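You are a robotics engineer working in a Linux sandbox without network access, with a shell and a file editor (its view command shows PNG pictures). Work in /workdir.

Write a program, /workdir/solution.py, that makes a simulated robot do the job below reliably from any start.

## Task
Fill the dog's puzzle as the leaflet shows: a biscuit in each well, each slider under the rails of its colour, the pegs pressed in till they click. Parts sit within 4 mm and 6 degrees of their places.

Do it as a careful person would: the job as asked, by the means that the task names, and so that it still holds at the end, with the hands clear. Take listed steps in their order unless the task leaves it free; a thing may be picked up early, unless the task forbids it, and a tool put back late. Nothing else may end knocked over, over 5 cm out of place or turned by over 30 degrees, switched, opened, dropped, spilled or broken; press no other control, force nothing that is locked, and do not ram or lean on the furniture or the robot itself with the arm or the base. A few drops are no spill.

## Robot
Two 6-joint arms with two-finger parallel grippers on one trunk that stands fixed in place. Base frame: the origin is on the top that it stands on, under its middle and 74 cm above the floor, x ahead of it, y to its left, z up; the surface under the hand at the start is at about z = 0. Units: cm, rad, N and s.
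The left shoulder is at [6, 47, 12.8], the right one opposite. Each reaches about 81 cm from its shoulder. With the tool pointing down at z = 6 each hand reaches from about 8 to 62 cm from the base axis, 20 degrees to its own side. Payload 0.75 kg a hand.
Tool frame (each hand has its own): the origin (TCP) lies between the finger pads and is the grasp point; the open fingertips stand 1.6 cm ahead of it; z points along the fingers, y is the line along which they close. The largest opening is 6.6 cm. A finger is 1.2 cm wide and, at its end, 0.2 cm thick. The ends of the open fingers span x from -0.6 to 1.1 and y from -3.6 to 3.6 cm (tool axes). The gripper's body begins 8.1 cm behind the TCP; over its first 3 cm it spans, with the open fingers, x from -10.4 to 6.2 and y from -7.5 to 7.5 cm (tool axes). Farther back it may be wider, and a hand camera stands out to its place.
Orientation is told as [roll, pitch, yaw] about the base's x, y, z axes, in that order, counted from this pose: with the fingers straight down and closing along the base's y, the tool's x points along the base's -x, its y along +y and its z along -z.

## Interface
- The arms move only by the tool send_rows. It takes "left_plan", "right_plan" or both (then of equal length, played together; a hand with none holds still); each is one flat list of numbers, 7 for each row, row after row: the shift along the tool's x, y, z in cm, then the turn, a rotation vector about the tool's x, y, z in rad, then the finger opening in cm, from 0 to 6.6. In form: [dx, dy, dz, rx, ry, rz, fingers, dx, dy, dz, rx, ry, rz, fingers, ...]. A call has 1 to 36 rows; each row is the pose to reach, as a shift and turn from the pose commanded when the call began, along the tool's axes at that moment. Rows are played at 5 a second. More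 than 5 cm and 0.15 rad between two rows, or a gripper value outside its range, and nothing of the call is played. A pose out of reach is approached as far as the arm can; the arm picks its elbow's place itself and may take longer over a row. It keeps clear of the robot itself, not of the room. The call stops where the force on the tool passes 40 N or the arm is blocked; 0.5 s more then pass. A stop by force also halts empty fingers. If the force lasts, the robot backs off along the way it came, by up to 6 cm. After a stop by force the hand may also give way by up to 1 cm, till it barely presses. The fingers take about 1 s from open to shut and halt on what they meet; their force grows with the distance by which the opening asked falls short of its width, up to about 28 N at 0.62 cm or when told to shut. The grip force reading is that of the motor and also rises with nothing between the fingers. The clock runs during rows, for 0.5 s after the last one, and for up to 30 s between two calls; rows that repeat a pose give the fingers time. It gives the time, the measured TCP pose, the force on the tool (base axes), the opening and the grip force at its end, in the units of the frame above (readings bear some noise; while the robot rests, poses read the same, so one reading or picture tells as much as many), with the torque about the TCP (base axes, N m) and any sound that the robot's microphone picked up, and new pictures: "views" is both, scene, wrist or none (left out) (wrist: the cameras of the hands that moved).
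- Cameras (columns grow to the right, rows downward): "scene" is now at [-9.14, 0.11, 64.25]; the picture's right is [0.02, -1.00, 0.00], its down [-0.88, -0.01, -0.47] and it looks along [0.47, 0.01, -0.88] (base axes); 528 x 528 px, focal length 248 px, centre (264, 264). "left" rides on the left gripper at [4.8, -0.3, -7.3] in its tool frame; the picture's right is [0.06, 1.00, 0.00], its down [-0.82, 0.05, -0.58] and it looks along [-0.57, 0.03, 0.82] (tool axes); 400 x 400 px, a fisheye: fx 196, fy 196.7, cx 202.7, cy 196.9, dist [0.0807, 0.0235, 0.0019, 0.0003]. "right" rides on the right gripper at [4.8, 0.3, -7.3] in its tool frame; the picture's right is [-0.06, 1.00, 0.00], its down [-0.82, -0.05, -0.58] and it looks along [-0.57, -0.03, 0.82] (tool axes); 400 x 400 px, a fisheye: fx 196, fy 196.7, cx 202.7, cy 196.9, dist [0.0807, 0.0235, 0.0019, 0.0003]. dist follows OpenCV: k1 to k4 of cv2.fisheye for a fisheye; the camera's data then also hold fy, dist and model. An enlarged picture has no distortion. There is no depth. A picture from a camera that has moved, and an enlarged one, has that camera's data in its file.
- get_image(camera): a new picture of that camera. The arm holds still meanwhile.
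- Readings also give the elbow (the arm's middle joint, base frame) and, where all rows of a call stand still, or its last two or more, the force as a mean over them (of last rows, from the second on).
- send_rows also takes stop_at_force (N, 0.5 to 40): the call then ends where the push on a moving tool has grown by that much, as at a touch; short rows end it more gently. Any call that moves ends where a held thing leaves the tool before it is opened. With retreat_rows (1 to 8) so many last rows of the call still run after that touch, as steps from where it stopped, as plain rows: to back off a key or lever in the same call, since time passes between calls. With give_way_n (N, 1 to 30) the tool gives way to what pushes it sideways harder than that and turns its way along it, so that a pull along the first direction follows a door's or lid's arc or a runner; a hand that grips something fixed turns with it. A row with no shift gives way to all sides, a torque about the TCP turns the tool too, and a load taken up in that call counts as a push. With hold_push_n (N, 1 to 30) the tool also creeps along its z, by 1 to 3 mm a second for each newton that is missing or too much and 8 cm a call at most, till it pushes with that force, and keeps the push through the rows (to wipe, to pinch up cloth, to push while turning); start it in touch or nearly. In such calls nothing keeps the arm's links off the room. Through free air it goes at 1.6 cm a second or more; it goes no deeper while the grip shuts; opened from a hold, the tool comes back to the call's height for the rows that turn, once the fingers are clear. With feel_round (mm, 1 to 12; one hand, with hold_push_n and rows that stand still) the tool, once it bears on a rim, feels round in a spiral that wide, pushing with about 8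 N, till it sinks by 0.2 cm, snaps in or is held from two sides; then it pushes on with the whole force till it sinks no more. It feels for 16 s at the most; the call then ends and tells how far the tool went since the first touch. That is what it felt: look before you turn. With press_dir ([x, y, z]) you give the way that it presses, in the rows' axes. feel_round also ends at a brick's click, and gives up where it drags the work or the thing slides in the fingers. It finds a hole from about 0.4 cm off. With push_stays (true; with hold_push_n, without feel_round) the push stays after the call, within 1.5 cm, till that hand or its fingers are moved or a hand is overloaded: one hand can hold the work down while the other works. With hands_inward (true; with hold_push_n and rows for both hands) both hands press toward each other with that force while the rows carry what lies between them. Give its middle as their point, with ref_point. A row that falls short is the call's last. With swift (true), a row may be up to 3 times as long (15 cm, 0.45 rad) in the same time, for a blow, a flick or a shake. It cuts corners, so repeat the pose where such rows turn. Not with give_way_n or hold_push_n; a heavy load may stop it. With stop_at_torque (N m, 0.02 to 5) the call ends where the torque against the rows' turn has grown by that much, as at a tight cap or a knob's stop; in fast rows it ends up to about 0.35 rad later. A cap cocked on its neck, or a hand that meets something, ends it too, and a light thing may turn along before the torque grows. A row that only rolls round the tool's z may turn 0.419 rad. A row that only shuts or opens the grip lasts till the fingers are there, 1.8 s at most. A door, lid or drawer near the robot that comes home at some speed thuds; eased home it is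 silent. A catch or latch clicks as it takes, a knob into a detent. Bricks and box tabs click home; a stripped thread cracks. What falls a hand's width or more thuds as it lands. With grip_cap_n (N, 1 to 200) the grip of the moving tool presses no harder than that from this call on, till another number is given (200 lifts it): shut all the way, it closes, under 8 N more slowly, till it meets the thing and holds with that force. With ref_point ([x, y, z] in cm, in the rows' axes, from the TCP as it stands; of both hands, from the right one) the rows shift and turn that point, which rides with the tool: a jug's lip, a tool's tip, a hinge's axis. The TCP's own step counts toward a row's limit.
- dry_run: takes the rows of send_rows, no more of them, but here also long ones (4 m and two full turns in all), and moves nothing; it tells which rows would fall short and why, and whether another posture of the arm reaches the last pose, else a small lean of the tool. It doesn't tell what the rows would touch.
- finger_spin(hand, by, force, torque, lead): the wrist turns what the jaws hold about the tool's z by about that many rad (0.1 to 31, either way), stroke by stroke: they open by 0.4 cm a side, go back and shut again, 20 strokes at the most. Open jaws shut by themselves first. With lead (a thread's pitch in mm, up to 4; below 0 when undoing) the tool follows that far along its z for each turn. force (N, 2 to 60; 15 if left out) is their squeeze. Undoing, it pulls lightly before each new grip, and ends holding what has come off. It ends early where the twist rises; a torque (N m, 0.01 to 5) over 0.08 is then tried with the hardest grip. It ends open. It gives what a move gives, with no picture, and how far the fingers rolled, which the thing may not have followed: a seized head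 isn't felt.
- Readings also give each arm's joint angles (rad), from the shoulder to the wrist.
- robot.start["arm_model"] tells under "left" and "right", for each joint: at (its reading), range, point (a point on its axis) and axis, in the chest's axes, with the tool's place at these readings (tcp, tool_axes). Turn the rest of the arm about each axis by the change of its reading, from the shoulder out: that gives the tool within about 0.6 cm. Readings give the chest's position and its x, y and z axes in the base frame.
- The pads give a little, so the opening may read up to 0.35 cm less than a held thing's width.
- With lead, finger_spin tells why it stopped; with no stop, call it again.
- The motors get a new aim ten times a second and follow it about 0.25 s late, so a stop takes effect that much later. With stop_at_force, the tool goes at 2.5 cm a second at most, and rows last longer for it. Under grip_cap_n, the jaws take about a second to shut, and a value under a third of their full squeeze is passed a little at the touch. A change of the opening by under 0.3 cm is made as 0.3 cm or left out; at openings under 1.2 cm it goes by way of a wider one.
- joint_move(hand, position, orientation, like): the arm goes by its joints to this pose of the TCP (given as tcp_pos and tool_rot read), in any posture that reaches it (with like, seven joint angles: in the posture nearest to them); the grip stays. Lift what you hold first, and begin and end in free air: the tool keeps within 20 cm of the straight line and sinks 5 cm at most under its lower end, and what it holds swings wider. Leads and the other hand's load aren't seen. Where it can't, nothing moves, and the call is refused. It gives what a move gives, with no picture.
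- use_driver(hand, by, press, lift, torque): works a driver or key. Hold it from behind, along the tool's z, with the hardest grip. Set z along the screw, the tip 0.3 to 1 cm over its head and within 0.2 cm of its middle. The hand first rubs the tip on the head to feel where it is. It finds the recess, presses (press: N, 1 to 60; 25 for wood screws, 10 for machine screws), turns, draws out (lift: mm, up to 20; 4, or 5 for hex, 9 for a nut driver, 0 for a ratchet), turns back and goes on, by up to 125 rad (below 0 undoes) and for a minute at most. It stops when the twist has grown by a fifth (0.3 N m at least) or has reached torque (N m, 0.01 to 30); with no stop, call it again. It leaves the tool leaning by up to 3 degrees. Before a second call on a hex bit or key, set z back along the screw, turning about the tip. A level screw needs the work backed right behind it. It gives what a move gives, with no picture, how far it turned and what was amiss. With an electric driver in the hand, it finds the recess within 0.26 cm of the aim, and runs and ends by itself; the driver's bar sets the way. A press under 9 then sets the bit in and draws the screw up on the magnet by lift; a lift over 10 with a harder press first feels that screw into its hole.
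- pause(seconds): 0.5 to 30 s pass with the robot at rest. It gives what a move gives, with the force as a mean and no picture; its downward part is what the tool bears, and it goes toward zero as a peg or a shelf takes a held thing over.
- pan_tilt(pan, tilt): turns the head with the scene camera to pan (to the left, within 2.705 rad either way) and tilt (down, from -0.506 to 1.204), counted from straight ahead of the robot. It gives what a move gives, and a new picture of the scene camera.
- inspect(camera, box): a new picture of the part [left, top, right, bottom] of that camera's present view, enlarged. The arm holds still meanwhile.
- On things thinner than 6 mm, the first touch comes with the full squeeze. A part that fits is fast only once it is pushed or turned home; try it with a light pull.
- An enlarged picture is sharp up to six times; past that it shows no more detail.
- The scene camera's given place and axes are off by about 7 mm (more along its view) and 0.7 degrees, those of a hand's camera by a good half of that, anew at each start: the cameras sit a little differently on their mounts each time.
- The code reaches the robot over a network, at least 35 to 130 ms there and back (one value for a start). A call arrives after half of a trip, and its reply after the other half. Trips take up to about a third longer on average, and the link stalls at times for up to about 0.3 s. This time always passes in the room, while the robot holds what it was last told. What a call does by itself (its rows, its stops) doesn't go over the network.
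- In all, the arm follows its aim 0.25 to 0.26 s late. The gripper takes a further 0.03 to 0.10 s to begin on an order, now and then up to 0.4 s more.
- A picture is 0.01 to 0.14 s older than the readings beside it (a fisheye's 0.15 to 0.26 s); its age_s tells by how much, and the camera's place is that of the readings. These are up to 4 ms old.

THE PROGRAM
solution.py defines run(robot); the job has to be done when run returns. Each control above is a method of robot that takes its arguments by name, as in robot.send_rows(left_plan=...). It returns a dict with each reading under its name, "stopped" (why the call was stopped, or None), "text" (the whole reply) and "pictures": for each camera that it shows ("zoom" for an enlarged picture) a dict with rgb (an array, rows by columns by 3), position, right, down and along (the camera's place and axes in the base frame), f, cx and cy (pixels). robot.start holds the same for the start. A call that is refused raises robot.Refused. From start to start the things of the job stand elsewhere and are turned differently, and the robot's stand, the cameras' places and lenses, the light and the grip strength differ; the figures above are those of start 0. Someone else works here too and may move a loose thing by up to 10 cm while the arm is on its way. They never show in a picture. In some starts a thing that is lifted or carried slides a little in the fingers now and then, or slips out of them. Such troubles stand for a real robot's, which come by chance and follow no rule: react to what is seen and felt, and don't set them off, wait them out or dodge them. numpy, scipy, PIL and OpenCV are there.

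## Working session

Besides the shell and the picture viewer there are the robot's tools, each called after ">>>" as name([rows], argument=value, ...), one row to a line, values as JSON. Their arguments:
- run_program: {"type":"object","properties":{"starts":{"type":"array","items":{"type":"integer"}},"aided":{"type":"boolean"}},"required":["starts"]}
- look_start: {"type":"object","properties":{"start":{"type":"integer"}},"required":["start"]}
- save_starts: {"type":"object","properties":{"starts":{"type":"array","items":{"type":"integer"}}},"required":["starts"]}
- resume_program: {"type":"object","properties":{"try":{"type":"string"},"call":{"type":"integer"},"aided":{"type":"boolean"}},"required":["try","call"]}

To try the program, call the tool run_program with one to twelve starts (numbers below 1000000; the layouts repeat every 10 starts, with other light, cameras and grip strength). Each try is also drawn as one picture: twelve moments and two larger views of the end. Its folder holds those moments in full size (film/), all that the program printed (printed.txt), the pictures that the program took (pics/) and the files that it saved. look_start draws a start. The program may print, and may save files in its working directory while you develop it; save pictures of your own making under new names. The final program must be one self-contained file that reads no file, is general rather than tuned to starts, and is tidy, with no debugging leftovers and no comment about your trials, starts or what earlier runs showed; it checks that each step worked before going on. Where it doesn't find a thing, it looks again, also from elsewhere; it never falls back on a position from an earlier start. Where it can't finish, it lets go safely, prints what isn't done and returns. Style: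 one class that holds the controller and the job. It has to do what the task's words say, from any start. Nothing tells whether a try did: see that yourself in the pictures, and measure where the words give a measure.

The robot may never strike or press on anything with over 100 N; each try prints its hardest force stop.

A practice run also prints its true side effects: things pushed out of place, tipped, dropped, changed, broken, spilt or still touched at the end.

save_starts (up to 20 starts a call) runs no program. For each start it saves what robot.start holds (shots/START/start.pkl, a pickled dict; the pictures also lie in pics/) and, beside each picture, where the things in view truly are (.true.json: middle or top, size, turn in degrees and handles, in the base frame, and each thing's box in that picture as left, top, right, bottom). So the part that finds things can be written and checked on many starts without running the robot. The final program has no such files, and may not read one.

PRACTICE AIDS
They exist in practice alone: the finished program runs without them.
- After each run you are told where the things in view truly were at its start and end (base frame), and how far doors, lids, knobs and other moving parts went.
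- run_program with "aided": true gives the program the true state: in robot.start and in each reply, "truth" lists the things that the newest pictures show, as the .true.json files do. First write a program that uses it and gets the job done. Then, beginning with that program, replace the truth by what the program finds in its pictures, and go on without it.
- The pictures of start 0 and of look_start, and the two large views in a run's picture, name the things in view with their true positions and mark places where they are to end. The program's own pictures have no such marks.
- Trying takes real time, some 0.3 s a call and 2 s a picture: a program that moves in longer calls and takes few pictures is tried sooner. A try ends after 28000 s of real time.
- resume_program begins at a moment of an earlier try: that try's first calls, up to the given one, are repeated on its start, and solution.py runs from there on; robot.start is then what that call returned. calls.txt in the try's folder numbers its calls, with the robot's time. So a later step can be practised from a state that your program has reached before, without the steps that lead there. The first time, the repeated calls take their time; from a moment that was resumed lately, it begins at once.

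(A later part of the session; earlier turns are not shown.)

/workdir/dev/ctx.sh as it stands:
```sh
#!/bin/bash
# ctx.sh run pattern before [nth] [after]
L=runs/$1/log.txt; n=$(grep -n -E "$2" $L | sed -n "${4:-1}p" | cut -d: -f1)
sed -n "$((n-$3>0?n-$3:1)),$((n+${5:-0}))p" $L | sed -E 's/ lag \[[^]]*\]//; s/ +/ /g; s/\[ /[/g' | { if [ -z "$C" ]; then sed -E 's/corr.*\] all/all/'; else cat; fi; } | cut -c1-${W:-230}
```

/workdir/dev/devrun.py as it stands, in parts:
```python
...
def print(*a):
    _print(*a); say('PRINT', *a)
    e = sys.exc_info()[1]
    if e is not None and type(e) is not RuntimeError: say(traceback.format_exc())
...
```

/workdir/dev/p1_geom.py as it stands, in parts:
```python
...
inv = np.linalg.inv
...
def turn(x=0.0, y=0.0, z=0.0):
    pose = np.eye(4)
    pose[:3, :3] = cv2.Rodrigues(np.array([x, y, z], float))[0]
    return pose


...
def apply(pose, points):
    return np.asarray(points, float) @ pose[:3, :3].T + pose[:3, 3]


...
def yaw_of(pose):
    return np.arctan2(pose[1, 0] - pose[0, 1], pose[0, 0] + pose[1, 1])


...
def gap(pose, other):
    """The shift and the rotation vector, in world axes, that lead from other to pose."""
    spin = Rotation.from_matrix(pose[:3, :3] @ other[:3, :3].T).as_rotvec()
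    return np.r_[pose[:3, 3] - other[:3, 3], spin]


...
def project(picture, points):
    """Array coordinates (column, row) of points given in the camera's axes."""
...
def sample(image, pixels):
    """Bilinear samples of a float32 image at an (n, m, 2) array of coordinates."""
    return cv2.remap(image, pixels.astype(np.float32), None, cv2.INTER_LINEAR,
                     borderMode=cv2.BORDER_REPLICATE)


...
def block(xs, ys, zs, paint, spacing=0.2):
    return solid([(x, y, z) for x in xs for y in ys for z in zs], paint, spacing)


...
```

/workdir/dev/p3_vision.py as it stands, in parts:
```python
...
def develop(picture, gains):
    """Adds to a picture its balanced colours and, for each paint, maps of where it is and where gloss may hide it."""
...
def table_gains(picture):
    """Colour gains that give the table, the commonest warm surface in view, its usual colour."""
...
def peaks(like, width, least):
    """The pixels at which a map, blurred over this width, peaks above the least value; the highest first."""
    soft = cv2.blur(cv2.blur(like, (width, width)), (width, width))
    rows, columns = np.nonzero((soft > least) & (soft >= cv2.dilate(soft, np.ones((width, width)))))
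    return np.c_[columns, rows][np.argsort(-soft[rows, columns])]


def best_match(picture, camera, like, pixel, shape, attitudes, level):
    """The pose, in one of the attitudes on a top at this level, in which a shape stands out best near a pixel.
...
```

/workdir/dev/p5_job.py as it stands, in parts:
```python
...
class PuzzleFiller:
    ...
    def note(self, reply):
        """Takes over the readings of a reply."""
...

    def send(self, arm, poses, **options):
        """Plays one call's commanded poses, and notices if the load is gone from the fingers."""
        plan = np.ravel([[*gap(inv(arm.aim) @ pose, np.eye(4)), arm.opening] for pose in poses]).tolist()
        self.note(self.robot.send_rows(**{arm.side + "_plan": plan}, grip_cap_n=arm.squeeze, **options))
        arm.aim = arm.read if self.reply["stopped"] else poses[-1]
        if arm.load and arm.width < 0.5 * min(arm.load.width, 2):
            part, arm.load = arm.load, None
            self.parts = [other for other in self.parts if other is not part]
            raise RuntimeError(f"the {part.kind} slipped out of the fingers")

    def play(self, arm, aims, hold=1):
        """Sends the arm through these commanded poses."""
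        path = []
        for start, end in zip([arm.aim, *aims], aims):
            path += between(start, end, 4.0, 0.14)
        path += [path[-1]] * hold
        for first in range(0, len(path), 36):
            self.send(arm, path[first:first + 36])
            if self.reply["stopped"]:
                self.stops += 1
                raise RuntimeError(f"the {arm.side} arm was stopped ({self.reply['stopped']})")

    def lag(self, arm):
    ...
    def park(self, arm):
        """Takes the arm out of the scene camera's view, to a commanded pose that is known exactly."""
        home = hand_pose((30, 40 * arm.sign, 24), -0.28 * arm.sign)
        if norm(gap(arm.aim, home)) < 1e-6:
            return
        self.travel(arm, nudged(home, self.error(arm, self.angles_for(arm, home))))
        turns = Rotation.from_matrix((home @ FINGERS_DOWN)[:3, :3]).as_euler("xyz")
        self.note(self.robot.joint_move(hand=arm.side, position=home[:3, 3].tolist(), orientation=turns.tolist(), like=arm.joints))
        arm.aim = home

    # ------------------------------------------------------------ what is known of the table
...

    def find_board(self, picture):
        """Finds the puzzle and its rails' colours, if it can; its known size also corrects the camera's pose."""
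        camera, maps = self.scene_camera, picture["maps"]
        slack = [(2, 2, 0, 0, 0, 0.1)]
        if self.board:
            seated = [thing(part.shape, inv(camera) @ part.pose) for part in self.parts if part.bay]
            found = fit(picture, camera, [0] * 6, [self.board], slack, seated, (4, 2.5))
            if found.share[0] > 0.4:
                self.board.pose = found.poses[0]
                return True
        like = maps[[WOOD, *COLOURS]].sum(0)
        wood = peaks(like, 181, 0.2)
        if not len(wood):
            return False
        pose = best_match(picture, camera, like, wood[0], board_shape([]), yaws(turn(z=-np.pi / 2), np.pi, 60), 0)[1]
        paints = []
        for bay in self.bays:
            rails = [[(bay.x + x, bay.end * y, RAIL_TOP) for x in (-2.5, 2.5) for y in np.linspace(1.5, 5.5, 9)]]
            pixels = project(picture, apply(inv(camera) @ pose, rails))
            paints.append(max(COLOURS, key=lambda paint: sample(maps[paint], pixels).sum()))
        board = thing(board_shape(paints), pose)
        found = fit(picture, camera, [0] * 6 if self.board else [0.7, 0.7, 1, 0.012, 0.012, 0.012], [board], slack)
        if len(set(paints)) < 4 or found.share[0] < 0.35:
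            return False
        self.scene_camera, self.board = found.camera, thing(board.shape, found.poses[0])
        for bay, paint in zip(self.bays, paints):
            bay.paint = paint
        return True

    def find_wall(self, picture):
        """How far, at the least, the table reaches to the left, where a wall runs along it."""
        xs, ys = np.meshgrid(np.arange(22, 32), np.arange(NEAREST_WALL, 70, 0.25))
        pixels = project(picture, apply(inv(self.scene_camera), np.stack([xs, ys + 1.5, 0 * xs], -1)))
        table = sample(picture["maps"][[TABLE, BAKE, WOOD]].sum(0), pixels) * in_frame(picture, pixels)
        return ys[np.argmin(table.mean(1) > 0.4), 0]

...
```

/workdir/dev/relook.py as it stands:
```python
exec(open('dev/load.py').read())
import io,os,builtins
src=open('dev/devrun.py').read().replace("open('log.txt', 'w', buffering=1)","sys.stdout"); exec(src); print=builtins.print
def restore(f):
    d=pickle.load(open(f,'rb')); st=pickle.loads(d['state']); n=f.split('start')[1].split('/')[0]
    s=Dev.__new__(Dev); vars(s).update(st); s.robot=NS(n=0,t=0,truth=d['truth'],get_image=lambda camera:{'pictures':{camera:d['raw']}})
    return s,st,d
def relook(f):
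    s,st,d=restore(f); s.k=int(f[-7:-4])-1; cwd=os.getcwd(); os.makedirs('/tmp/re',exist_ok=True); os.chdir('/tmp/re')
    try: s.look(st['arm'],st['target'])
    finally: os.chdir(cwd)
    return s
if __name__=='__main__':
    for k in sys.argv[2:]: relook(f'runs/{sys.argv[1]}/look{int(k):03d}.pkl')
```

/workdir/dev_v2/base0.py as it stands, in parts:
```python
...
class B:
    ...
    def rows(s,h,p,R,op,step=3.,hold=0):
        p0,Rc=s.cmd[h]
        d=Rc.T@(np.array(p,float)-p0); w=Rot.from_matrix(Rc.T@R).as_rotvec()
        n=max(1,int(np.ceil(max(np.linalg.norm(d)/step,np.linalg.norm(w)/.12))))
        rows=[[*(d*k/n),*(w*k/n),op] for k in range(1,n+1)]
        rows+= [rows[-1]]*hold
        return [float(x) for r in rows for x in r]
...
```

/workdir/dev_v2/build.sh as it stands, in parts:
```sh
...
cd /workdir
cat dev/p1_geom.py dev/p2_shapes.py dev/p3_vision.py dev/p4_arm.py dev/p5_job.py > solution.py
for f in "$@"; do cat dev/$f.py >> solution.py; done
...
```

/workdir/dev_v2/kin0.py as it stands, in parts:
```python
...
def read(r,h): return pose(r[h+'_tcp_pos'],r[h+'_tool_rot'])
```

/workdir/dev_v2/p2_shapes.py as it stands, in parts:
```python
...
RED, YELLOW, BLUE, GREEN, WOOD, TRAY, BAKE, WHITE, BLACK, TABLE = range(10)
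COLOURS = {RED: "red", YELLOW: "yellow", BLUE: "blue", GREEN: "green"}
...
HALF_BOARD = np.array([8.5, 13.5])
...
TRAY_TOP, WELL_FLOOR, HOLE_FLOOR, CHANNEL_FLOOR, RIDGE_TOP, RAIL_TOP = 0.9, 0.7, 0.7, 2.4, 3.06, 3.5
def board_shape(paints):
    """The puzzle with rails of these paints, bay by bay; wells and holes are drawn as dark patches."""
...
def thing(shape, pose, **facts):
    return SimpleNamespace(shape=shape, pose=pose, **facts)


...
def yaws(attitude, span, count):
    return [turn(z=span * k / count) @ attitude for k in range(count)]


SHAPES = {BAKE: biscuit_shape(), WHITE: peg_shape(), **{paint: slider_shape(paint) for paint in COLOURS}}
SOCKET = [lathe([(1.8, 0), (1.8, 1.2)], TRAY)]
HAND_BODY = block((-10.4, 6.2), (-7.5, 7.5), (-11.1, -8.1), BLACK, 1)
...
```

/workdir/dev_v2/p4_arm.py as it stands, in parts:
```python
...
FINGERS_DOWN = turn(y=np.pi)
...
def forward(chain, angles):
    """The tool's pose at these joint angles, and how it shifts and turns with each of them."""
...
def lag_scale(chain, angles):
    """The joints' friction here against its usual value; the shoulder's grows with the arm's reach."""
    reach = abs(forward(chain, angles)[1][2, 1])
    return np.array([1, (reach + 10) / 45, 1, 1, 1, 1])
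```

View /tmp/a.png

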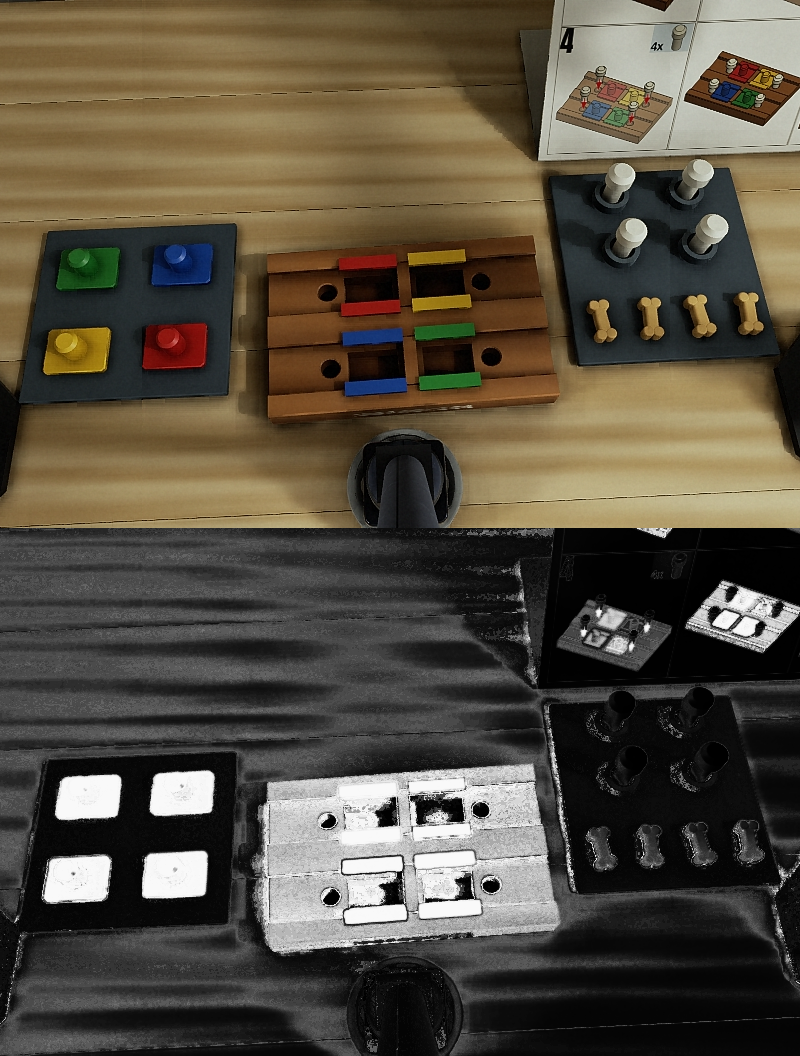

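```bash
cd /workdir; python - <<'E'
import pickle,glob
for f in sorted(glob.glob('runs/01[456]*/calls.pkl')):
    c=pickle.load(open(f,'rb'))
    for i,(n,k,r) in enumerate(c):
        if 'feel_round' in k:
            side='left' if 'left_plan' in k else 'right'
            j=i-1
            while side+'_tcp_pos' not in c[j][2]: j-=1
            print(f[5:16],i+1,side,round(r['t']-c[j][2]['t'],1),c[j][2][side+'_tcp_pos'],r[side+'_tcp_pos'],r[side+'_wrist_force'],str(r['stopped'])[:150],{a:b for a,b in r.items() if not a.startswith(('left_','right_','chest','head','stopped','right j','left j')) and a not in('t','text')})
E
for r in 016_start27 016_start14; do dev/ctx.sh $r "sit right" 14 1 16; echo; done
```

```text
016_start14 241 left 17.7 [27.82, -11.21, 5.19] [27.66, -11.88, 4.86] [2.0, -2.6, 15.6] None {'the left tool went since the first touch': [0.01, -0.26, -0.15]}
016_start14 300 right 4.2 [30.37, 7.04, 7.56] [30.33, 7.06, 7.02] [-1.0, -1.4, -0.8] stopped in row 3 (right hand): it sank and bears again, or is held from two sides; the commanded pose is now the measured one {'the right tool went since the first touch': [-0.04, 0.05, -0.57]}
016_start14 330 right 13.5 [22.97, 8.05, 7.68] [23.77, 7.53, 7.63] [-4.2, -1.4, 2.2] None {'the right tool went since the first touch': [0.77, -0.51, -0.1]}
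016_start14 374 right 16.5 [23.61, 7.47, 7.59] [22.96, 7.66, 6.17] [-0.1, -1.6, -1.7] stopped in row 3 (right hand): it sank and bears again, or is held from two sides; the commanded pose is now the measured one {'the right tool went since the first touch': [-0.67, 0.19, -1.41]}
016_start27 210 left 16.8 [29.02, -8.75, 5.4] [29.02, -8.37, 5.31] [-5.5, 7.0, 2.6] None {'the left tool went since the first touch': [0.0, 0.36, -0.11]}
016_start27 283 right 2.7 [29.59, 9.38, 7.37] [29.58, 9.4, 6.45] [-1.4, -2.1, -1.6] stopped in row 3 (right hand): it sank and bears again, or is held from two sides; the commanded pose is now the measured one {'the right tool went since the first touch': [-0.01, 0.01, -0.9]}
016_start27 311 right 3.7 [21.73, 9.26, 7.21] [21.7, 9.32, 6.49] [-0.6, -0.6, -0.7] stopped in row 3 (right hand): it sank and bears again, or is held from two sides; the commanded pose is now the measured one {'the right tool went since the first touch': [-0.05, 0.05, -0.72]}
016_start9/ 114 left 17.2 [28.18, 4.19, 5.3] [28.15, 4.5, 5.13] [0.9, -2.7, 3.9] None {'the left tool went since the first touch': [-0.02, 0.32, -0.16]}
 move #332 r to [3.99 -7.47 8.35] off [-0.12 0.02 -0.03] [-0.4 0.3 0.5] F [1. 2. 2.] load [3.86 -7.74 2.97] w 2.54
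look 92 #333 right all 0.88/253 brd 0.89 | load 0.81 w=2.54 hand [0.31 -0. 5.33] 0.3 at [3.89 -7.71 3.01] yaw 0.7 lean [0.2 0.2] | est-true [0.14 -0.04 0.12] z [2.9, 8.1] tyaw 49 tilt 1
 settle 1 left [0.02 0.03 0.09] [0.2 -0. 0.5]
 move #335 r T to [3.99 -7.45 7.03] off [0.03 -0.01 0.23] [0.2 -0.2 0. ] F [-0. -1. 5.] load [4.04 -7.72 1.93] w 2.52
 press 8 -> [4.04 -7.72 1.88] yaw 0.0 lean [-0.3 -0.2] F [1.8 3.8 5.3] w 2.52
 press 14 -> [4. -7.75 1.75] yaw 0.0 lean [-0.3 -0.2] F [1.4 3.2 6.5] w 2.52
 press 19 -> [4.03 -7.77 1.56] yaw 0.1 lean [-0.4 -0.1] F [2.7 4.4 5. ] w 2.52
 press 24 -> [3.99 -7.79 1.35] yaw 0.1 lean [-0.5 -0.1] F [3.7 6.9 9.7] w 2.52
 press 28 -> [3.98 -7.78 1.24] yaw 0.1 lean [-0.6 -0.1] F [4.9 8.5 15.5] w 2.52
 press 32 -> [4.02 -7.81 1.11] yaw 0.1 lean [-0.9 -0. ] F [5.1 8.2 17.5] w 2.52
 press 0 -> [3.94 -7.8 1.09] yaw -0.0 lean [-0.9 -0. ] F [-0.2 -0.5 -1.6] w 2.52
 grip [3.7] -> 3.72 0.1
 move #344 r to [3.78 -7.55 10.93] off [0.01 -0.01 -0.14] [-0.1 0.2 -0.1] F [-0. -0. -2.]
look 93 #345 right all 0.88/277 brd 0.89 | peg 0.96 at [4. -7.78 1.17] yaw 0.2 lean [-0.9 0.1] | est-true [-0.01 -0.01 0.18] z [1.0, 6.3] tyaw 49 tilt 2
PRINT Trouble: the peg doesn't sit right
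 move #346 r to [4.68 -42.14 24.15] off [-0.11 -0.42 -0.22] [0.8 0.4 -0.6] F [4. 2. 2.]
survey 94 #350 board [25.23 1.45] 0.8 wall 60.25 seated 10 p 0.68 [8.7 -33.6 0.9] | p 0.64 [2.9 -7.5 2.4]
 move #351 r to [2.93 -7.53 10.02] off [-0.37 0.06 -1.08] [-1.5 0.3 0.3] F [-2. -5. -1.]
look 95 #352 right all 0.87/308 brd 0.89 | peg 0.23 at [2.92 -7.52 2.42] yaw 88.8 lean [0. 0.] | est-true [-1.05 0.25 1.43] z [1.0, 6.3] tyaw 49 tilt 2
 identify peg 0.93 at [3.67 -7.99 1.49] yaw 81.9 lean [1.4 1.7] | est-true [-0.23 -0.14 0.49] z [1.0, 6.3] tyaw 49 tilt 2
== pick peg t=532.6 #352 tilt 0.00 z-axis [0. 0. -1.] y-axis [-0.87 0.49 -0. ] open 4.60 room 1.68
 move #353 r to [3.93 -7.6 8.78] off [-0.29 0.23 -0.26] [-0.2 -0.2 0.4] F [0. 0. 2.]
look 96 #354 right all 0.86/276 brd 0.89 | peg 0.96 at [3.84 -7.88 1.17] yaw 78.4 lean [1.3 1.5] | est-true [-0.07 -0.04 0.18] z [1.0, 6.3] tyaw 49 tilt 2
 settle 1 left [0.03 0.05 0.11] [0.5 0.2 0.8]
 move #356 r to [4.1 -7.52 6.47] off [-0.03 0.02 0.01] [0.1 -0. -0.2] F [0. 1. 2.]
 grip [0. 200.] -> 2.54 32.9
 press 8 -> [3.84 -7.88 1.18] yaw -34.2 lean [1. 1.7] F [1.6 0.8 13.3] w 2.54
 press 14 -> [3.84 -7.89 1.17] yaw -34.2 lean [0.9 1.8] F [2. 3.3 15.2] w 2.54
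 press 19 -> [3.85 -7.89 1.13] yaw -34.2 lean [0.8 1.8] F [2.7 4.6 16.6] w 2.54
 #361 t=544.4 send_rows {'heard': 'snap'}
 press 24 -> [3.87 -7.92 0.89] yaw -34.3 lean [0.7 1.9] F [4. 6.6 18.4] w 2.54

 move #366 r to [-4.03 8. 8.15] off [0.51 -0.33 -0.19] [-0.3 -0.2 -0. ] F [0. -3. -0.] load [-3.44 7.42 2.81] w 2.53
 settle 6 left [-0.54 0.34 0.18] [0.3 0.2 -0.1]
 move #373 r T to [-4.03 8. 6.85] off [0.52 -0.27 0.77] [0.5 -0.1 0.1] F [-0. -0. 15.] load [-3.46 7.56 2.47] w 2.53
 #374 t=562.1 send_rows {'stopped': 'stopped in row 3 (right hand): it sank and bears again, or is held from two sides; the commanded pose is now the measured one', 'the right tool went since the first touch': [-0.67, 0.19, -1.41]
 press 8 -> [-4.16 7.63 1.08] yaw -1.2 lean [-0.7 -0.5] F [-0.9 -5.6 -3.7] w 2.53
 press 14 -> [-4.15 7.62 1.07] yaw -1.7 lean [-0.8 -0.1] F [0.6 -2.4 3.7] w 2.53
 press 19 -> [-4.14 7.61 1.06] yaw -2.1 lean [-1.2 0.3] F [-1.1 -5.2 6.5] w 2.53
 press 24 -> [-4.13 7.62 1.06] yaw -2.6 lean [-1.8 0.3] F [1.6 3.7 10.7] w 2.53
 press 28 -> [-4.11 7.56 1.03] yaw -3.2 lean [-2.1 0.5] F [2.5 6.2 13.1] w 2.53
 press 32 -> [-4.14 7.45 0.95] yaw -3.8 lean [-2.5 0.9] F [1.4 2.4 14.2] w 2.53
 press 0 -> [-4.21 7.45 1.11] yaw -4.2 lean [-2.6 1.3] F [-1. -8.5 -7.6] w 2.53
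 grip [3.7] -> 3.72 0.2
 move #383 r to [-4.94 7.35 11.04] off [0.01 0.18 0.6 ] [0.2 0.4 -1.2] F [0. 1. -2.]
look 90 #384 right all 0.79/288 brd 0.75 | peg 0.94 at [-4.04 7.53 1.15] yaw -4.3 lean [-3.1 1.5] | est-true [-0.11 -0.17 0.05] z [1.0, 6.4] tyaw 55 tilt 4
PRINT Trouble: the peg doesn't sit right
 move #385 r to [9.04 -39.45 24. ] off [0.58 -0.19 0.14] [1.3 -0.1 -1.9] F [2. 0. 2.]
survey 91 #389 board [26.86 -0.48] -7.2 wall 61.0 seated 9 p 0.74 [6. -31.3 0.9] | p 0.71 [-5.1 7.4 2.4] | p 0.70 [12.6 -31.2 0.9]
 move #390 l to [-5.05 7.43 10.01] off [0.43 -0.09 0.35] [-0.2 -0.3 -0. ] F [-1. 5. -0.]
look 92 #391 left all 0.76/294 brd 0.75 | peg 0.70 at [-4.66 8.05 2.24] yaw 87.1 lean [0.2 0.6] | est-true [-0.57 0.31 1.15] z [1.0, 6.4] tyaw 55 tilt 4
 identify peg 0.97 at [-4.29 8. 1.88] yaw 75.7 lean [-3. -0.3] | est-true [-0.35 0.23 0.79] z [1.0, 6.4] tyaw 55 tilt 4
== pick peg t=589.8 #391 tilt 0.00 z-axis [0. -0. -1.] y-axis [0.91 0.41 -0. ] open 4.60 room 2.08
 move #392 l to [-4.36 7.72 9.18] off [0.94 -0.31 0.44] [-1. -0.4 0.8] F [-1. 1. 1.]
look 93 #393 left all 0.71/276 brd 0.72 | peg 0.97 at [-4.14 7.91 1.66] yaw 64.7 lean [-3.6 0.3] | est-true [-0.23 0.16 0.56] z [1.0, 6.4] tyaw 55 tilt 4
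 settle 6 left [-0. -0.11 0.17] [-0.1 -0.2 0.2]
 move #400 l to [-4.32 7.65 6.95] off [0.04 -0.05 0.27] [-0.1 -0.1 -0.1] F [1. -0. 2.]
 settle 1 left [-0.01 -0.05 -0.08] [-0. 0.1 0.2]
 grip [0. 200.] -> 2.53 33.1
 press 8 -> [-4.32 7.84 1.65] yaw 20.5 lean [-1.1 1.2] F [0.7 -1.1 13.2] w 2.53
 press 14 -> [-4.32 7.84 1.64] yaw 20.5 lean [-1.1 1.3] F [0. 0.6 15.2] w 2.53
 press 19 -> [-4.32 7.84 1.64] yaw 20.5 lean [-1.1 1.3] F [1.5 -0.6 19.8] w 2.53
 press 24 -> [-4.3 7.83 1.63] yaw 20.5 lean [-1.1 1.3] F [2.7 -2.5 21. ] w 2.53
```

```bash
cd /workdir; for r in 016_start27:210 016_start14:241 016_start9:114; do dev/ctx.sh ${r%:*} "#${r#*:} t=" 4 1 9; echo; done
```

```text
 move #206 l to [3.96 -10.37 6.19] off [0.08 0.04 0.04] [-0.2 0.2 0.4] F [-4. 9. -1.] load [4.07 -9.97 3.7 ] w 2.04
look 63 #207 left all 0.65/184 brd 0.67 | load 0.72 w=2.04 hand [0.95 -0.04 2.15] 10.2 at [4.04 -10.03 3.94] yaw -1.1 lean [6.7 4.8] | est-true [0.21 0.2 0.33] z [3.4, 6.7] tyaw 0 tilt 3
 move #208 l to [3.74 -10.56 5.93] off [0.01 -0.03 0.11] [-0.1 -0.1 -0. ] F [-4. 10. -1.] load [4.01 -10.03 3.77] w 2.04
 move #209 l T to [3.74 -10.56 4.63] off [0.03 -0.22 0.64] [-0.6 -0.2 -0. ] F [1. -3. 14.] load [4.03 -10.24 3. ] w 2.04
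 #210 t=325.0 send_rows {'the left tool went since the first touch': [0.0, 0.36, -0.11]}
 move #211 l T to [3.77 -10.4 6.77] off [0.6 0.27 0.54] [0.2 -0. -0. ] F [-1. 2. -2.] load [4.64 -9.59 5.04] w 2.06
 move #212 l to [3.74 -10.56 9.47] off [0.76 0.37 0.37] [0.3 -0. -0.3] F [-3. 6. -2.] load [4.77 -9.63 7.58] w 2.06
look 64 #213 left all 0.74/196 brd 0.75 | load 0.81 w=2.06 hand [0.88 -0.06 2.33] 9.7 at [4.81 -9.68 7.37] yaw -1.3 lean [-0.2 0.1] | est-true [0.2 0.12 0.07] z [7.0, 10.6] tyaw 0 tilt 6
 move #214 l to [3.78 -10.49 6.1 ] off [0.32 0.12 0.55] [0.1 0. -0.3] F [1. -2. 2.] load [4.32 -9.88 4.21] w 2.06
 settle 1 left [-0.07 -0.11 0.15] [-0.1 -0.1 0.1]
look 65 #216 left all 0.65/190 brd 0.67 | load 0.77 w=2.06 hand [0.89 -0.02 2.36] 10.3 at [4.17 -9.94 3.78] yaw 1.1 lean [-4.1 -0.6] | est-true [0.17 0.04 0.47] z [3.0, 6.6] tyaw 1 tilt 6
 move #217 l to [3.88 -10.45 6.14] off [0.68 0.4 0.17] [0.1 -0.1 0.4] F [-4. 9. -2.] load [4.68 -9.6 3.84] w 2.06
 settle 3 left [-0.02 0.12 -0.11] [0.2 -0.2 0.2]
look 66 #221 left all 0.63/191 brd 0.65 | load 0.74 w=2.06 hand [0.9 -0.02 2.38] 11.2 at [3.93 -10.08 3.46] yaw 0.1 lean [-1.7 -0.7] | est-true [-0.01 0.1 -0.04] z [3.4, 6.6] tyaw 0 tilt 2

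 move #234 l to [3.78 -10.21 6.31] off [0.03 0.04 -0.19] [-0.1 0.1 -0. ] F [-3. 9. -0.] load [4.02 -9.96 3.47] w 2.06
look 63 #235 left all 0.65/253 brd 0.66 | load 0.84 w=2.06 hand [1.1 -0.03 2.31] 19.7 at [3.98 -9.91 3.58] yaw 1.2 lean [-2.7 -0.3] | est-true [-0.04 -0.07 -0.03] z [3.3, 6.8] tyaw 3 tilt 5
 settle 4 left [-0.04 0.01 -0.03] [0.8 0.2 0.3]
 move #240 l T to [3.93 -10.26 4.91] off [0.07 -0.04 0.47] [-0.4 -0.3 -0. ] F [-2. 3. 1.] load [4.09 -10.05 2.83] w 2.06
 #241 t=362.9 send_rows {'the left tool went since the first touch': [0.01, -0.26, -0.15]}
 press 0 -> [4.01 -11.41 2.52] yaw 0.9 lean [-1.3 2.8] F [0.8 -1. 16.1] w 2.06
 grip [3.2] -> 3.25 0.1
look 64 #244 left all 0.64/196 brd 0.70 | slider 0.85 at [4.01 -11.72 2.3 ] yaw 0.0 lean [-0.2 0.8] | est-true [-0.1 -0.36 -0.1 ] z [2.4, 5.4] tyaw 0 tilt 0
 grip [0. 10.] -> 2.18 8.7
 move #246 l T to [4. -8.57 5.04] off [-0.08 -0.67 -0.05] [-1.5 -0.6 0.1] F [3. -8. 2.] load [4.02 -9.44 2.2 ] w 2.11
look 65 #247 left all 0.59/235 brd 0.60 | load 0.75 w=2.11 hand [0.89 0.01 2.55] 20.9 at [4.03 -9.37 2.32] yaw -0.8 lean [0.1 2.5] | est-true [-0.04 -0.28 -0.08] z [2.4, 5.4] tyaw 0 tilt 0
PRINT Trouble: the slider jams
 grip [3.2] -> 3.2 0.1
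 move #249 l to [3.99 -7.23 9.07] off [-0.32 -0.23 -1.3 ] [-0.1 -0.2 0. ] F [3. -7. -2.]

 move #110 l to [4.23 9.53 6.27] off [0.04 0. -0.05] [0.1 0.2 0. ] F [-3. 5. -1.] load [4.03 10.01 3.61] w 2.06
look 30 #111 left all 0.67/216 brd 0.67 | load 0.91 w=2.06 hand [0.41 0.01 2.6 ] -0.2 at [4.05 10.08 3.59] yaw -0.5 lean [0.1 -0.9] | est-true [-0.17 0.14 0.19] z [3.2, 6.6] tyaw -1 tilt 6
 settle 1 left [-0.03 -0.03 0.01] [-0.9 -0.2 0.3]
 move #113 l T to [4.24 9.58 4.95] off [-0.01 -0.1 0.42] [-0.1 -0.1 0.1] F [1. -4. 4.] load [4.01 9.9 2.78] w 2.06
 #114 t=178.3 send_rows {'the left tool went since the first touch': [-0.02, 0.32, -0.16]}
 press 0 -> [4.02 10.09 2.52] yaw 0.2 lean [-3.1 3.9] F [0.8 -3.7 19.2] w 2.06
 grip [3.2] -> 3.1 0.0
look 31 #117 left all 0.72/230 brd 0.72 | slider 0.84 at [4.07 10.44 2.37] yaw 1.4 lean [-2.8 3. ] | est-true [-0.04 0.43 -0.04] z [2.4, 5.4] tyaw 0 tilt 0
 grip [0. 10.] -> 2.2 9.6
 move #119 l T to [4. 8.46 4.79] off [0.05 0.58 0.08] [-1.2 -1.1 -0.2] F [-3. 10. 16.] load [4.06 9.24 2.33] w 2.15
look 32 #120 left all 0.72/207 brd 0.72 | load 0.84 w=2.15 hand [0.36 -0.01 2.53] -1.4 at [4.03 8.96 2.3 ] yaw 0.2 lean [-3.4 2.6] | est-true [-0.1 0.14 -0.1 ] z [2.4, 5.4] tyaw 0 tilt 0
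 move #121 l T to [4.11 6.57 4.77] off [0. 0.57 0.09] [-1. -1.1 -0.1] F [-1. 4. 18.] load [4.01 7.53 2.33] w 2.12
look 33 #122 left all 0.67/213 brd 0.67 | load 0.89 w=2.12 hand [0.27 0.01 2.51] -2.2 at [4.05 7.37 2.25] yaw 0.1 lean [-3.2 1.7] | est-true [-0.09 -0.07 -0.15] z [2.4, 5.4] tyaw 0 tilt 0
 move #123 l T to [4.19 4.83 4.74] off [-0.01 0.68 0.08] [-0.8 -1.2 0.4] F [-4. 11. 14.] load [3.99 5.85 2.32] w 2.15
```

```bash
cd /workdir; python - <<'E'
import re
p=open('dev/p5_job.py').read()
def sub(a,b):
    global p
    assert p.count(a)==1,(p.count(a),a)
    p=p.replace(a,b)

# --- commanded pose
sub('''        """Plays one call's commanded poses, and notices if the load is gone from the fingers."""
        plan = np.ravel([[*gap(inv(arm.aim) @ pose, np.eye(4)), arm.opening] for pose in poses]).tolist()
        self.note(self.robot.send_rows(**{arm.side + "_plan": plan}, grip_cap_n=arm.squeeze, **options))
        arm.aim = arm.read if self.reply["stopped"] else poses[-1]
        if arm.load and arm.width < 0.5 * min(arm.load.width, 2):
            part, arm.load = arm.load, None
            self.parts = [other for other in self.parts if other is not part]
            raise RuntimeError(f"the {part.kind} slipped out of the fingers")
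''','''        """Plays one call's commanded poses. Notices if the load is gone, and returns what cut the call short."""
        self.note(self.robot.send_rows(**self.rows(arm, poses), grip_cap_n=arm.squeeze, **options))
        hitch = self.reply["stopped"] or next((text for key, text in self.reply.items() if "out of reach" in key), None)
        arm.aim = poses[-1]
        if hitch or options:
            self.command(arm, forward(arm.chain, arm.angles + arm.lags.mean(0) * lag_scale(arm.chain, arm.angles))[0])
        if arm.load and arm.width < 0.5 * min(arm.load.width, 2):
            part, arm.load = arm.load, None
            self.parts = [other for other in self.parts if other is not part]
            raise RuntimeError(f"the {part.kind} slipped out of the fingers")
        return hitch
''')
sub('''    def send(self, arm, poses, **options):
''','''    def rows(self, arm, poses):
        return {arm.side + "_plan": np.ravel([[*gap(inv(arm.aim) @ pose, np.eye(4)), arm.opening] for pose in poses]).tolist()}

    def command(self, arm, pose):
        """Commands a pose near the present one outright, so that the pose from which rows count is known exactly."""
        arm.aim, turns = pose, Rotation.from_matrix((pose @ FINGERS_DOWN)[:3, :3]).as_euler("xyz")
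        self.note(self.robot.joint_move(hand=arm.side, position=pose[:3, 3].tolist(), orientation=turns.tolist(), like=arm.joints))

    def send(self, arm, poses, **options):
''')
sub('''            self.send(arm, path[first:first + 36])
            if self.reply["stopped"]:
                self.stops += 1
                raise RuntimeError(f"the {arm.side} arm was stopped ({self.reply['stopped']})")
''','''            hitch = self.send(arm, path[first:first + 36])
            if hitch:
                self.stops += "force" in hitch or "blocked" in hitch
                raise RuntimeError(f"the {arm.side} arm was held up: {hitch}")
''')
sub('''        turns = Rotation.from_matrix((home @ FINGERS_DOWN)[:3, :3]).as_euler("xyz")
        self.note(self.robot.joint_move(hand=arm.side, position=home[:3, 3].tolist(), orientation=turns.tolist(), like=arm.joints))
        arm.aim = home
''','''        self.command(arm, home)
''')

# --- board search
a=p.index('    def find_board'); b=p.index('    def find_wall')
p=p[:a]+'''    def rail_paints(self, picture, pose):
        """The paint of each bay's rails, with the puzzle in this pose."""
        paints = []
        for bay in self.bays:
            rails = [[(bay.x + x, bay.end * y, RAIL_TOP) for x in (-2.5, 2.5) for y in np.linspace(1.5, 5.5, 9)]]
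            pixels = project(picture, apply(inv(self.scene_camera) @ pose, rails))
            paints.append(max(COLOURS, key=lambda paint: sample(picture["maps"][paint], pixels).sum()))
        return paints

    def find_board(self, picture):
        """Finds the puzzle and its rails' colours, if it can; its known size also corrects the camera's pose."""
        camera, like = self.scene_camera, picture["maps"][[WOOD, *COLOURS]].sum(0)
        guesses = [best_match(picture, camera, like, pixel, SLAB, yaws(turn(z=-np.pi / 2), np.pi, 60), 0)[1]
                   for pixel in peaks(like, 181, 0.2)[:2]]
        fits = []
        for pose in guesses + ([self.board.pose] if self.board else []):
            paints = self.rail_paints(picture, pose)
            seated = [thing(part.shape, inv(camera) @ pose @ inv(self.board.pose) @ part.pose) for part in self.parts if part.bay]
            found = fit(picture, camera, [0] * 6 if self.board else [0.7, 0.7, 1, 0.012, 0.012, 0.012],
                        [thing(board_shape(paints), pose)], [(2, 2, 0, 0, 0, 0.1)], seated, (12, 8, 4, 2.5))
            if len(set(paints)) == len(paints) and found.share[0] > 0.4:
                fits.append((found, paints))
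        if fits:
            found, paints = max(fits, key=lambda pair: pair[0].share[0])
            self.scene_camera, self.board = found.camera, thing(board_shape(paints), found.poses[0])
            for bay, paint in zip(self.bays, paints):
                bay.paint = paint
        return bool(fits)

'''+p[b:]
open('dev/p5_job.py','w').write(p)
q=open('dev/p2_shapes.py').read()
q=q.replace('SOCKET = ','SLAB = [block(*np.outer(HALF_BOARD, (-1, 1)), (0, RIDGE_TOP), WOOD, 5)]\nSOCKET = ')
open('dev/p2_shapes.py','w').write(q)
E
grep -h -o "'stopped': '[^']*'" runs/*/log.txt | sed -E 's/[0-9.]+/N/g' | sort | uniq -c | cut -c1-260
cat > /tmp/b.py <<'E'
exec(open('dev/relook.py').read().split("if __name__")[0])
_fit=fit; SH=[]
def fit(*a,**k):
    r=_fit(*a,**k); SH.append(round(r.share[0],2)); return r
for f in sorted(glob.glob('runs/*/view*.pkl')):
    try: s,st,d=restore(f)
    except Exception as e: print(f,e); continue
    if 'start3/view' in f and f[-7:-4]>'030' or '016_start9' in f and f[-7:-4]>'060': continue
    if not hasattr(s,'scene_camera'): continue
    pic=develop(d['raw'],table_gains(d['raw'])); SH.clear(); t0=time.time()
    ok=s.find_board(pic)
    t=[t for t in d['truth'] if 'dog' in t['name']]
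    print(f[5:],ok,SH,sum(bool(p.bay) for p in s.parts),(s.board.pose[:2,3]-t[0]['centre'][:2],round(np.degrees(yaw_of(s.board.pose))-t[0]['yaw']-90,1)) if ok and t else '',round(time.time()-t0,1))
E
python /tmp/b.py | sed -E 's/np.float64//g; s/array//'
```

```text
     21 'stopped': 'stopped in row N (left hand): the arm was blocked (upper arm on something outside); the commanded pose is now the measured one'
      5 'stopped': 'stopped in row N (right hand): it sank and bears again, or is held from two sides; the commanded pose is now the measured one'
      1 'stopped': 'stopped in row N (right hand): the force on the tool passed its limit at N N (the readings are from after the stop); the commanded pose is now the measured one'
010_start0/view001.pkl True [(0.81), (0.09)] 0 (([ 0.08, -0.01]), (0.3)) 1.0
010_start0/view024.pkl True [(0.81), (0.08), (0.81)] 4 (([ 0.07, -0.03]), (0.3)) 1.2
010_start0/view079.pkl True [(0.82), (0.09), (0.81)] 8 (([ 0.06, -0.08]), (0.3)) 1.1
014_start9/view001.pkl True [(0.77), (0.42)] 0 (([ 0.72, -0.16]), (-0.4)) 1.1
014_start9/view024.pkl True [(0.81), (0.81)] 4 (([ 0.73, -0.17]), (-0.4)) 0.8
014_start9/view051.pkl True [(0.82), (0.03), (0.38)] 7 (([ 0.72, -0.17]), (-0.2)) 1.6
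014_start9/view057.pkl True [(0.85), (0.13), (0.85)] 8 (([ 0.79, -0.23]), (-0.3)) 1.3
014_start9/view081.pkl True [(0.84), (0.14), (0.85)] 10 (([ 0.82, -0.23]), (-0.3)) 1.4
014_start9/view084.pkl True [(0.85), (0.13), (0.85)] 10 (([ 0.81, -0.23]), (-0.3)) 1.3
014_start9/view086.pkl True [(0.84), (0.14), (0.85)] 10 (([ 0.81, -0.23]), (-0.3)) 1.3
014_start9/view096.pkl True [(0.85), (0.14), (0.86)] 10 (([ 0.82, -0.22]), (-0.3)) 1.3
014_start9/view100.pkl True [(0.85), (0.14), (0.86)] 10 (([ 0.82, -0.22]), (-0.3)) 1.2
014_start9/view103.pkl True [(0.85), (0.14), (0.86)] 10 (([ 0.82, -0.22]), (-0.3)) 1.2
014_start9/view108.pkl True [(0.85), (0.14), (0.85)] 10 (([ 0.82, -0.22]), (-0.3)) 1.3
014_start9/view111.pkl True [(0.85), (0.14), (0.86)] 10 (([ 0.82, -0.22]), (-0.3)) 1.3
014_start9/view115.pkl True [(0.85), (0.13), (0.86)] 10 (([ 0.82, -0.22]), (-0.3)) 1.3
014_start9/view119.pkl True [(0.85), (0.13), (0.86)] 10 (([ 0.82, -0.22]), (-0.3)) 1.3
014_start9/view123.pkl True [(0.85), (0.13), (0.85)] 10 (([ 0.82, -0.22]), (-0.3)) 1.2
014_start9/view127.pkl True [(0.85), (0.13), (0.85)] 10 (([ 0.82, -0.22]), (-0.3)) 1.3
014_start9/view131.pkl True [(0.84), (0.13), (0.85)] 10 (([ 0.82, -0.22]), (-0.3)) 1.3
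014_start9/view135.pkl True [(0.84), (0.13), (0.85)] 10 (([ 0.81, -0.22]), (-0.3)) 1.3
014_start9/view139.pkl True [(0.85), (0.13), (0.86)] 10 (([ 0.81, -0.22]), (-0.3)) 1.4
014_start9/view143.pkl True [(0.85), (0.13), (0.86)] 10 (([ 0.81, -0.22]), (-0.3)) 1.3
016_start14/view001.pkl True [(0.69), (0.1)] 0 (([ 0.98, -0.09]), (0.1)) 1.0
016_start14/view024.pkl True [(0.68), (0.16), (0.67)] 4 (([ 1.07, -0.2 ]), (0.1)) 1.1
016_start14/view066.pkl True [(0.7), (0.15), (0.7)] 7 (([ 1.1 , -0.14]), (0.4)) 1.2
016_start14/view075.pkl True [(0.75), (0.16), (0.75)] 8 (([ 1.09, -0.14]), (0.3)) 1.1
016_start14/view091.pkl True [(0.74), (0.16), (0.73)] 9 (([ 1.06, -0.18]), (-0.3)) 1.0
016_start14/view105.pkl True [(0.73), (0.17), (0.74)] 12 (([ 1.08, -0.18]), (-0.3)) 1.1
016_start27/view001.pkl True [(0.78), (0.21)] 0 (([ 0.28, -0.68]), (0.3)) 1.2
016_start27/view024.pkl True [(0.79), (0.24), (0.79)] 4 (([ 0.27, -0.63]), (0.3)) 1.3
016_start27/view070.pkl True [(0.79), (0.22), (0.78)] 7 (([ 0.25, -0.62]), (-0.1)) 1.3
016_start27/view078.pkl True [(0.87), (0.22), (0.86)] 8 (([ 0.25, -0.62]), (-0.1)) 1.3
016_start27/view094.pkl True [(0.85), (0.22), (0.84)] 10 (([ 0.32, -0.65]), (-0.2)) 1.3
016_start27/view103.pkl True [(0.83), (0.18), (0.85)] 12 (([ 0.34, -0.65]), (-0.2)) 1.3
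016_start3/view001.pkl True [(0.8), (0.1)] 0 (([-0.69,  0.1 ]), (0.6)) 1.0
016_start3/view003.pkl True [(0.77), (0.09), (0.36)] 0 (([-0.87, -0.5 ]), (0.8)) 1.1
016_start3/view023.pkl True [(0.77), (0.08), (0.77)] 3 (([-0.87, -0.5 ]), (0.8)) 1.2
016_start3/view026.pkl True [(0.77), (0.09), (0.77)] 3 (([-0.87, -0.5 ]), (0.8)) 1.2
016_start3/view029.pkl True [(0.77), (0.1), (0.77)] 3 (([-0.87, -0.5 ]), (0.8)) 1.2
016_start9/view001.pkl True [(0.77), (0.43)] 0 (([ 0.71, -0.17]), (-0.3)) 1.2
016_start9/view024.pkl True [(0.8), (0.8)] 4 (([ 0.74, -0.19]), (-0.4)) 0.8
016_start9/view035.pkl True [(0.74), (0.75)] 4 (([ 0.8, -0.2]), (0.3)) 0.8
```

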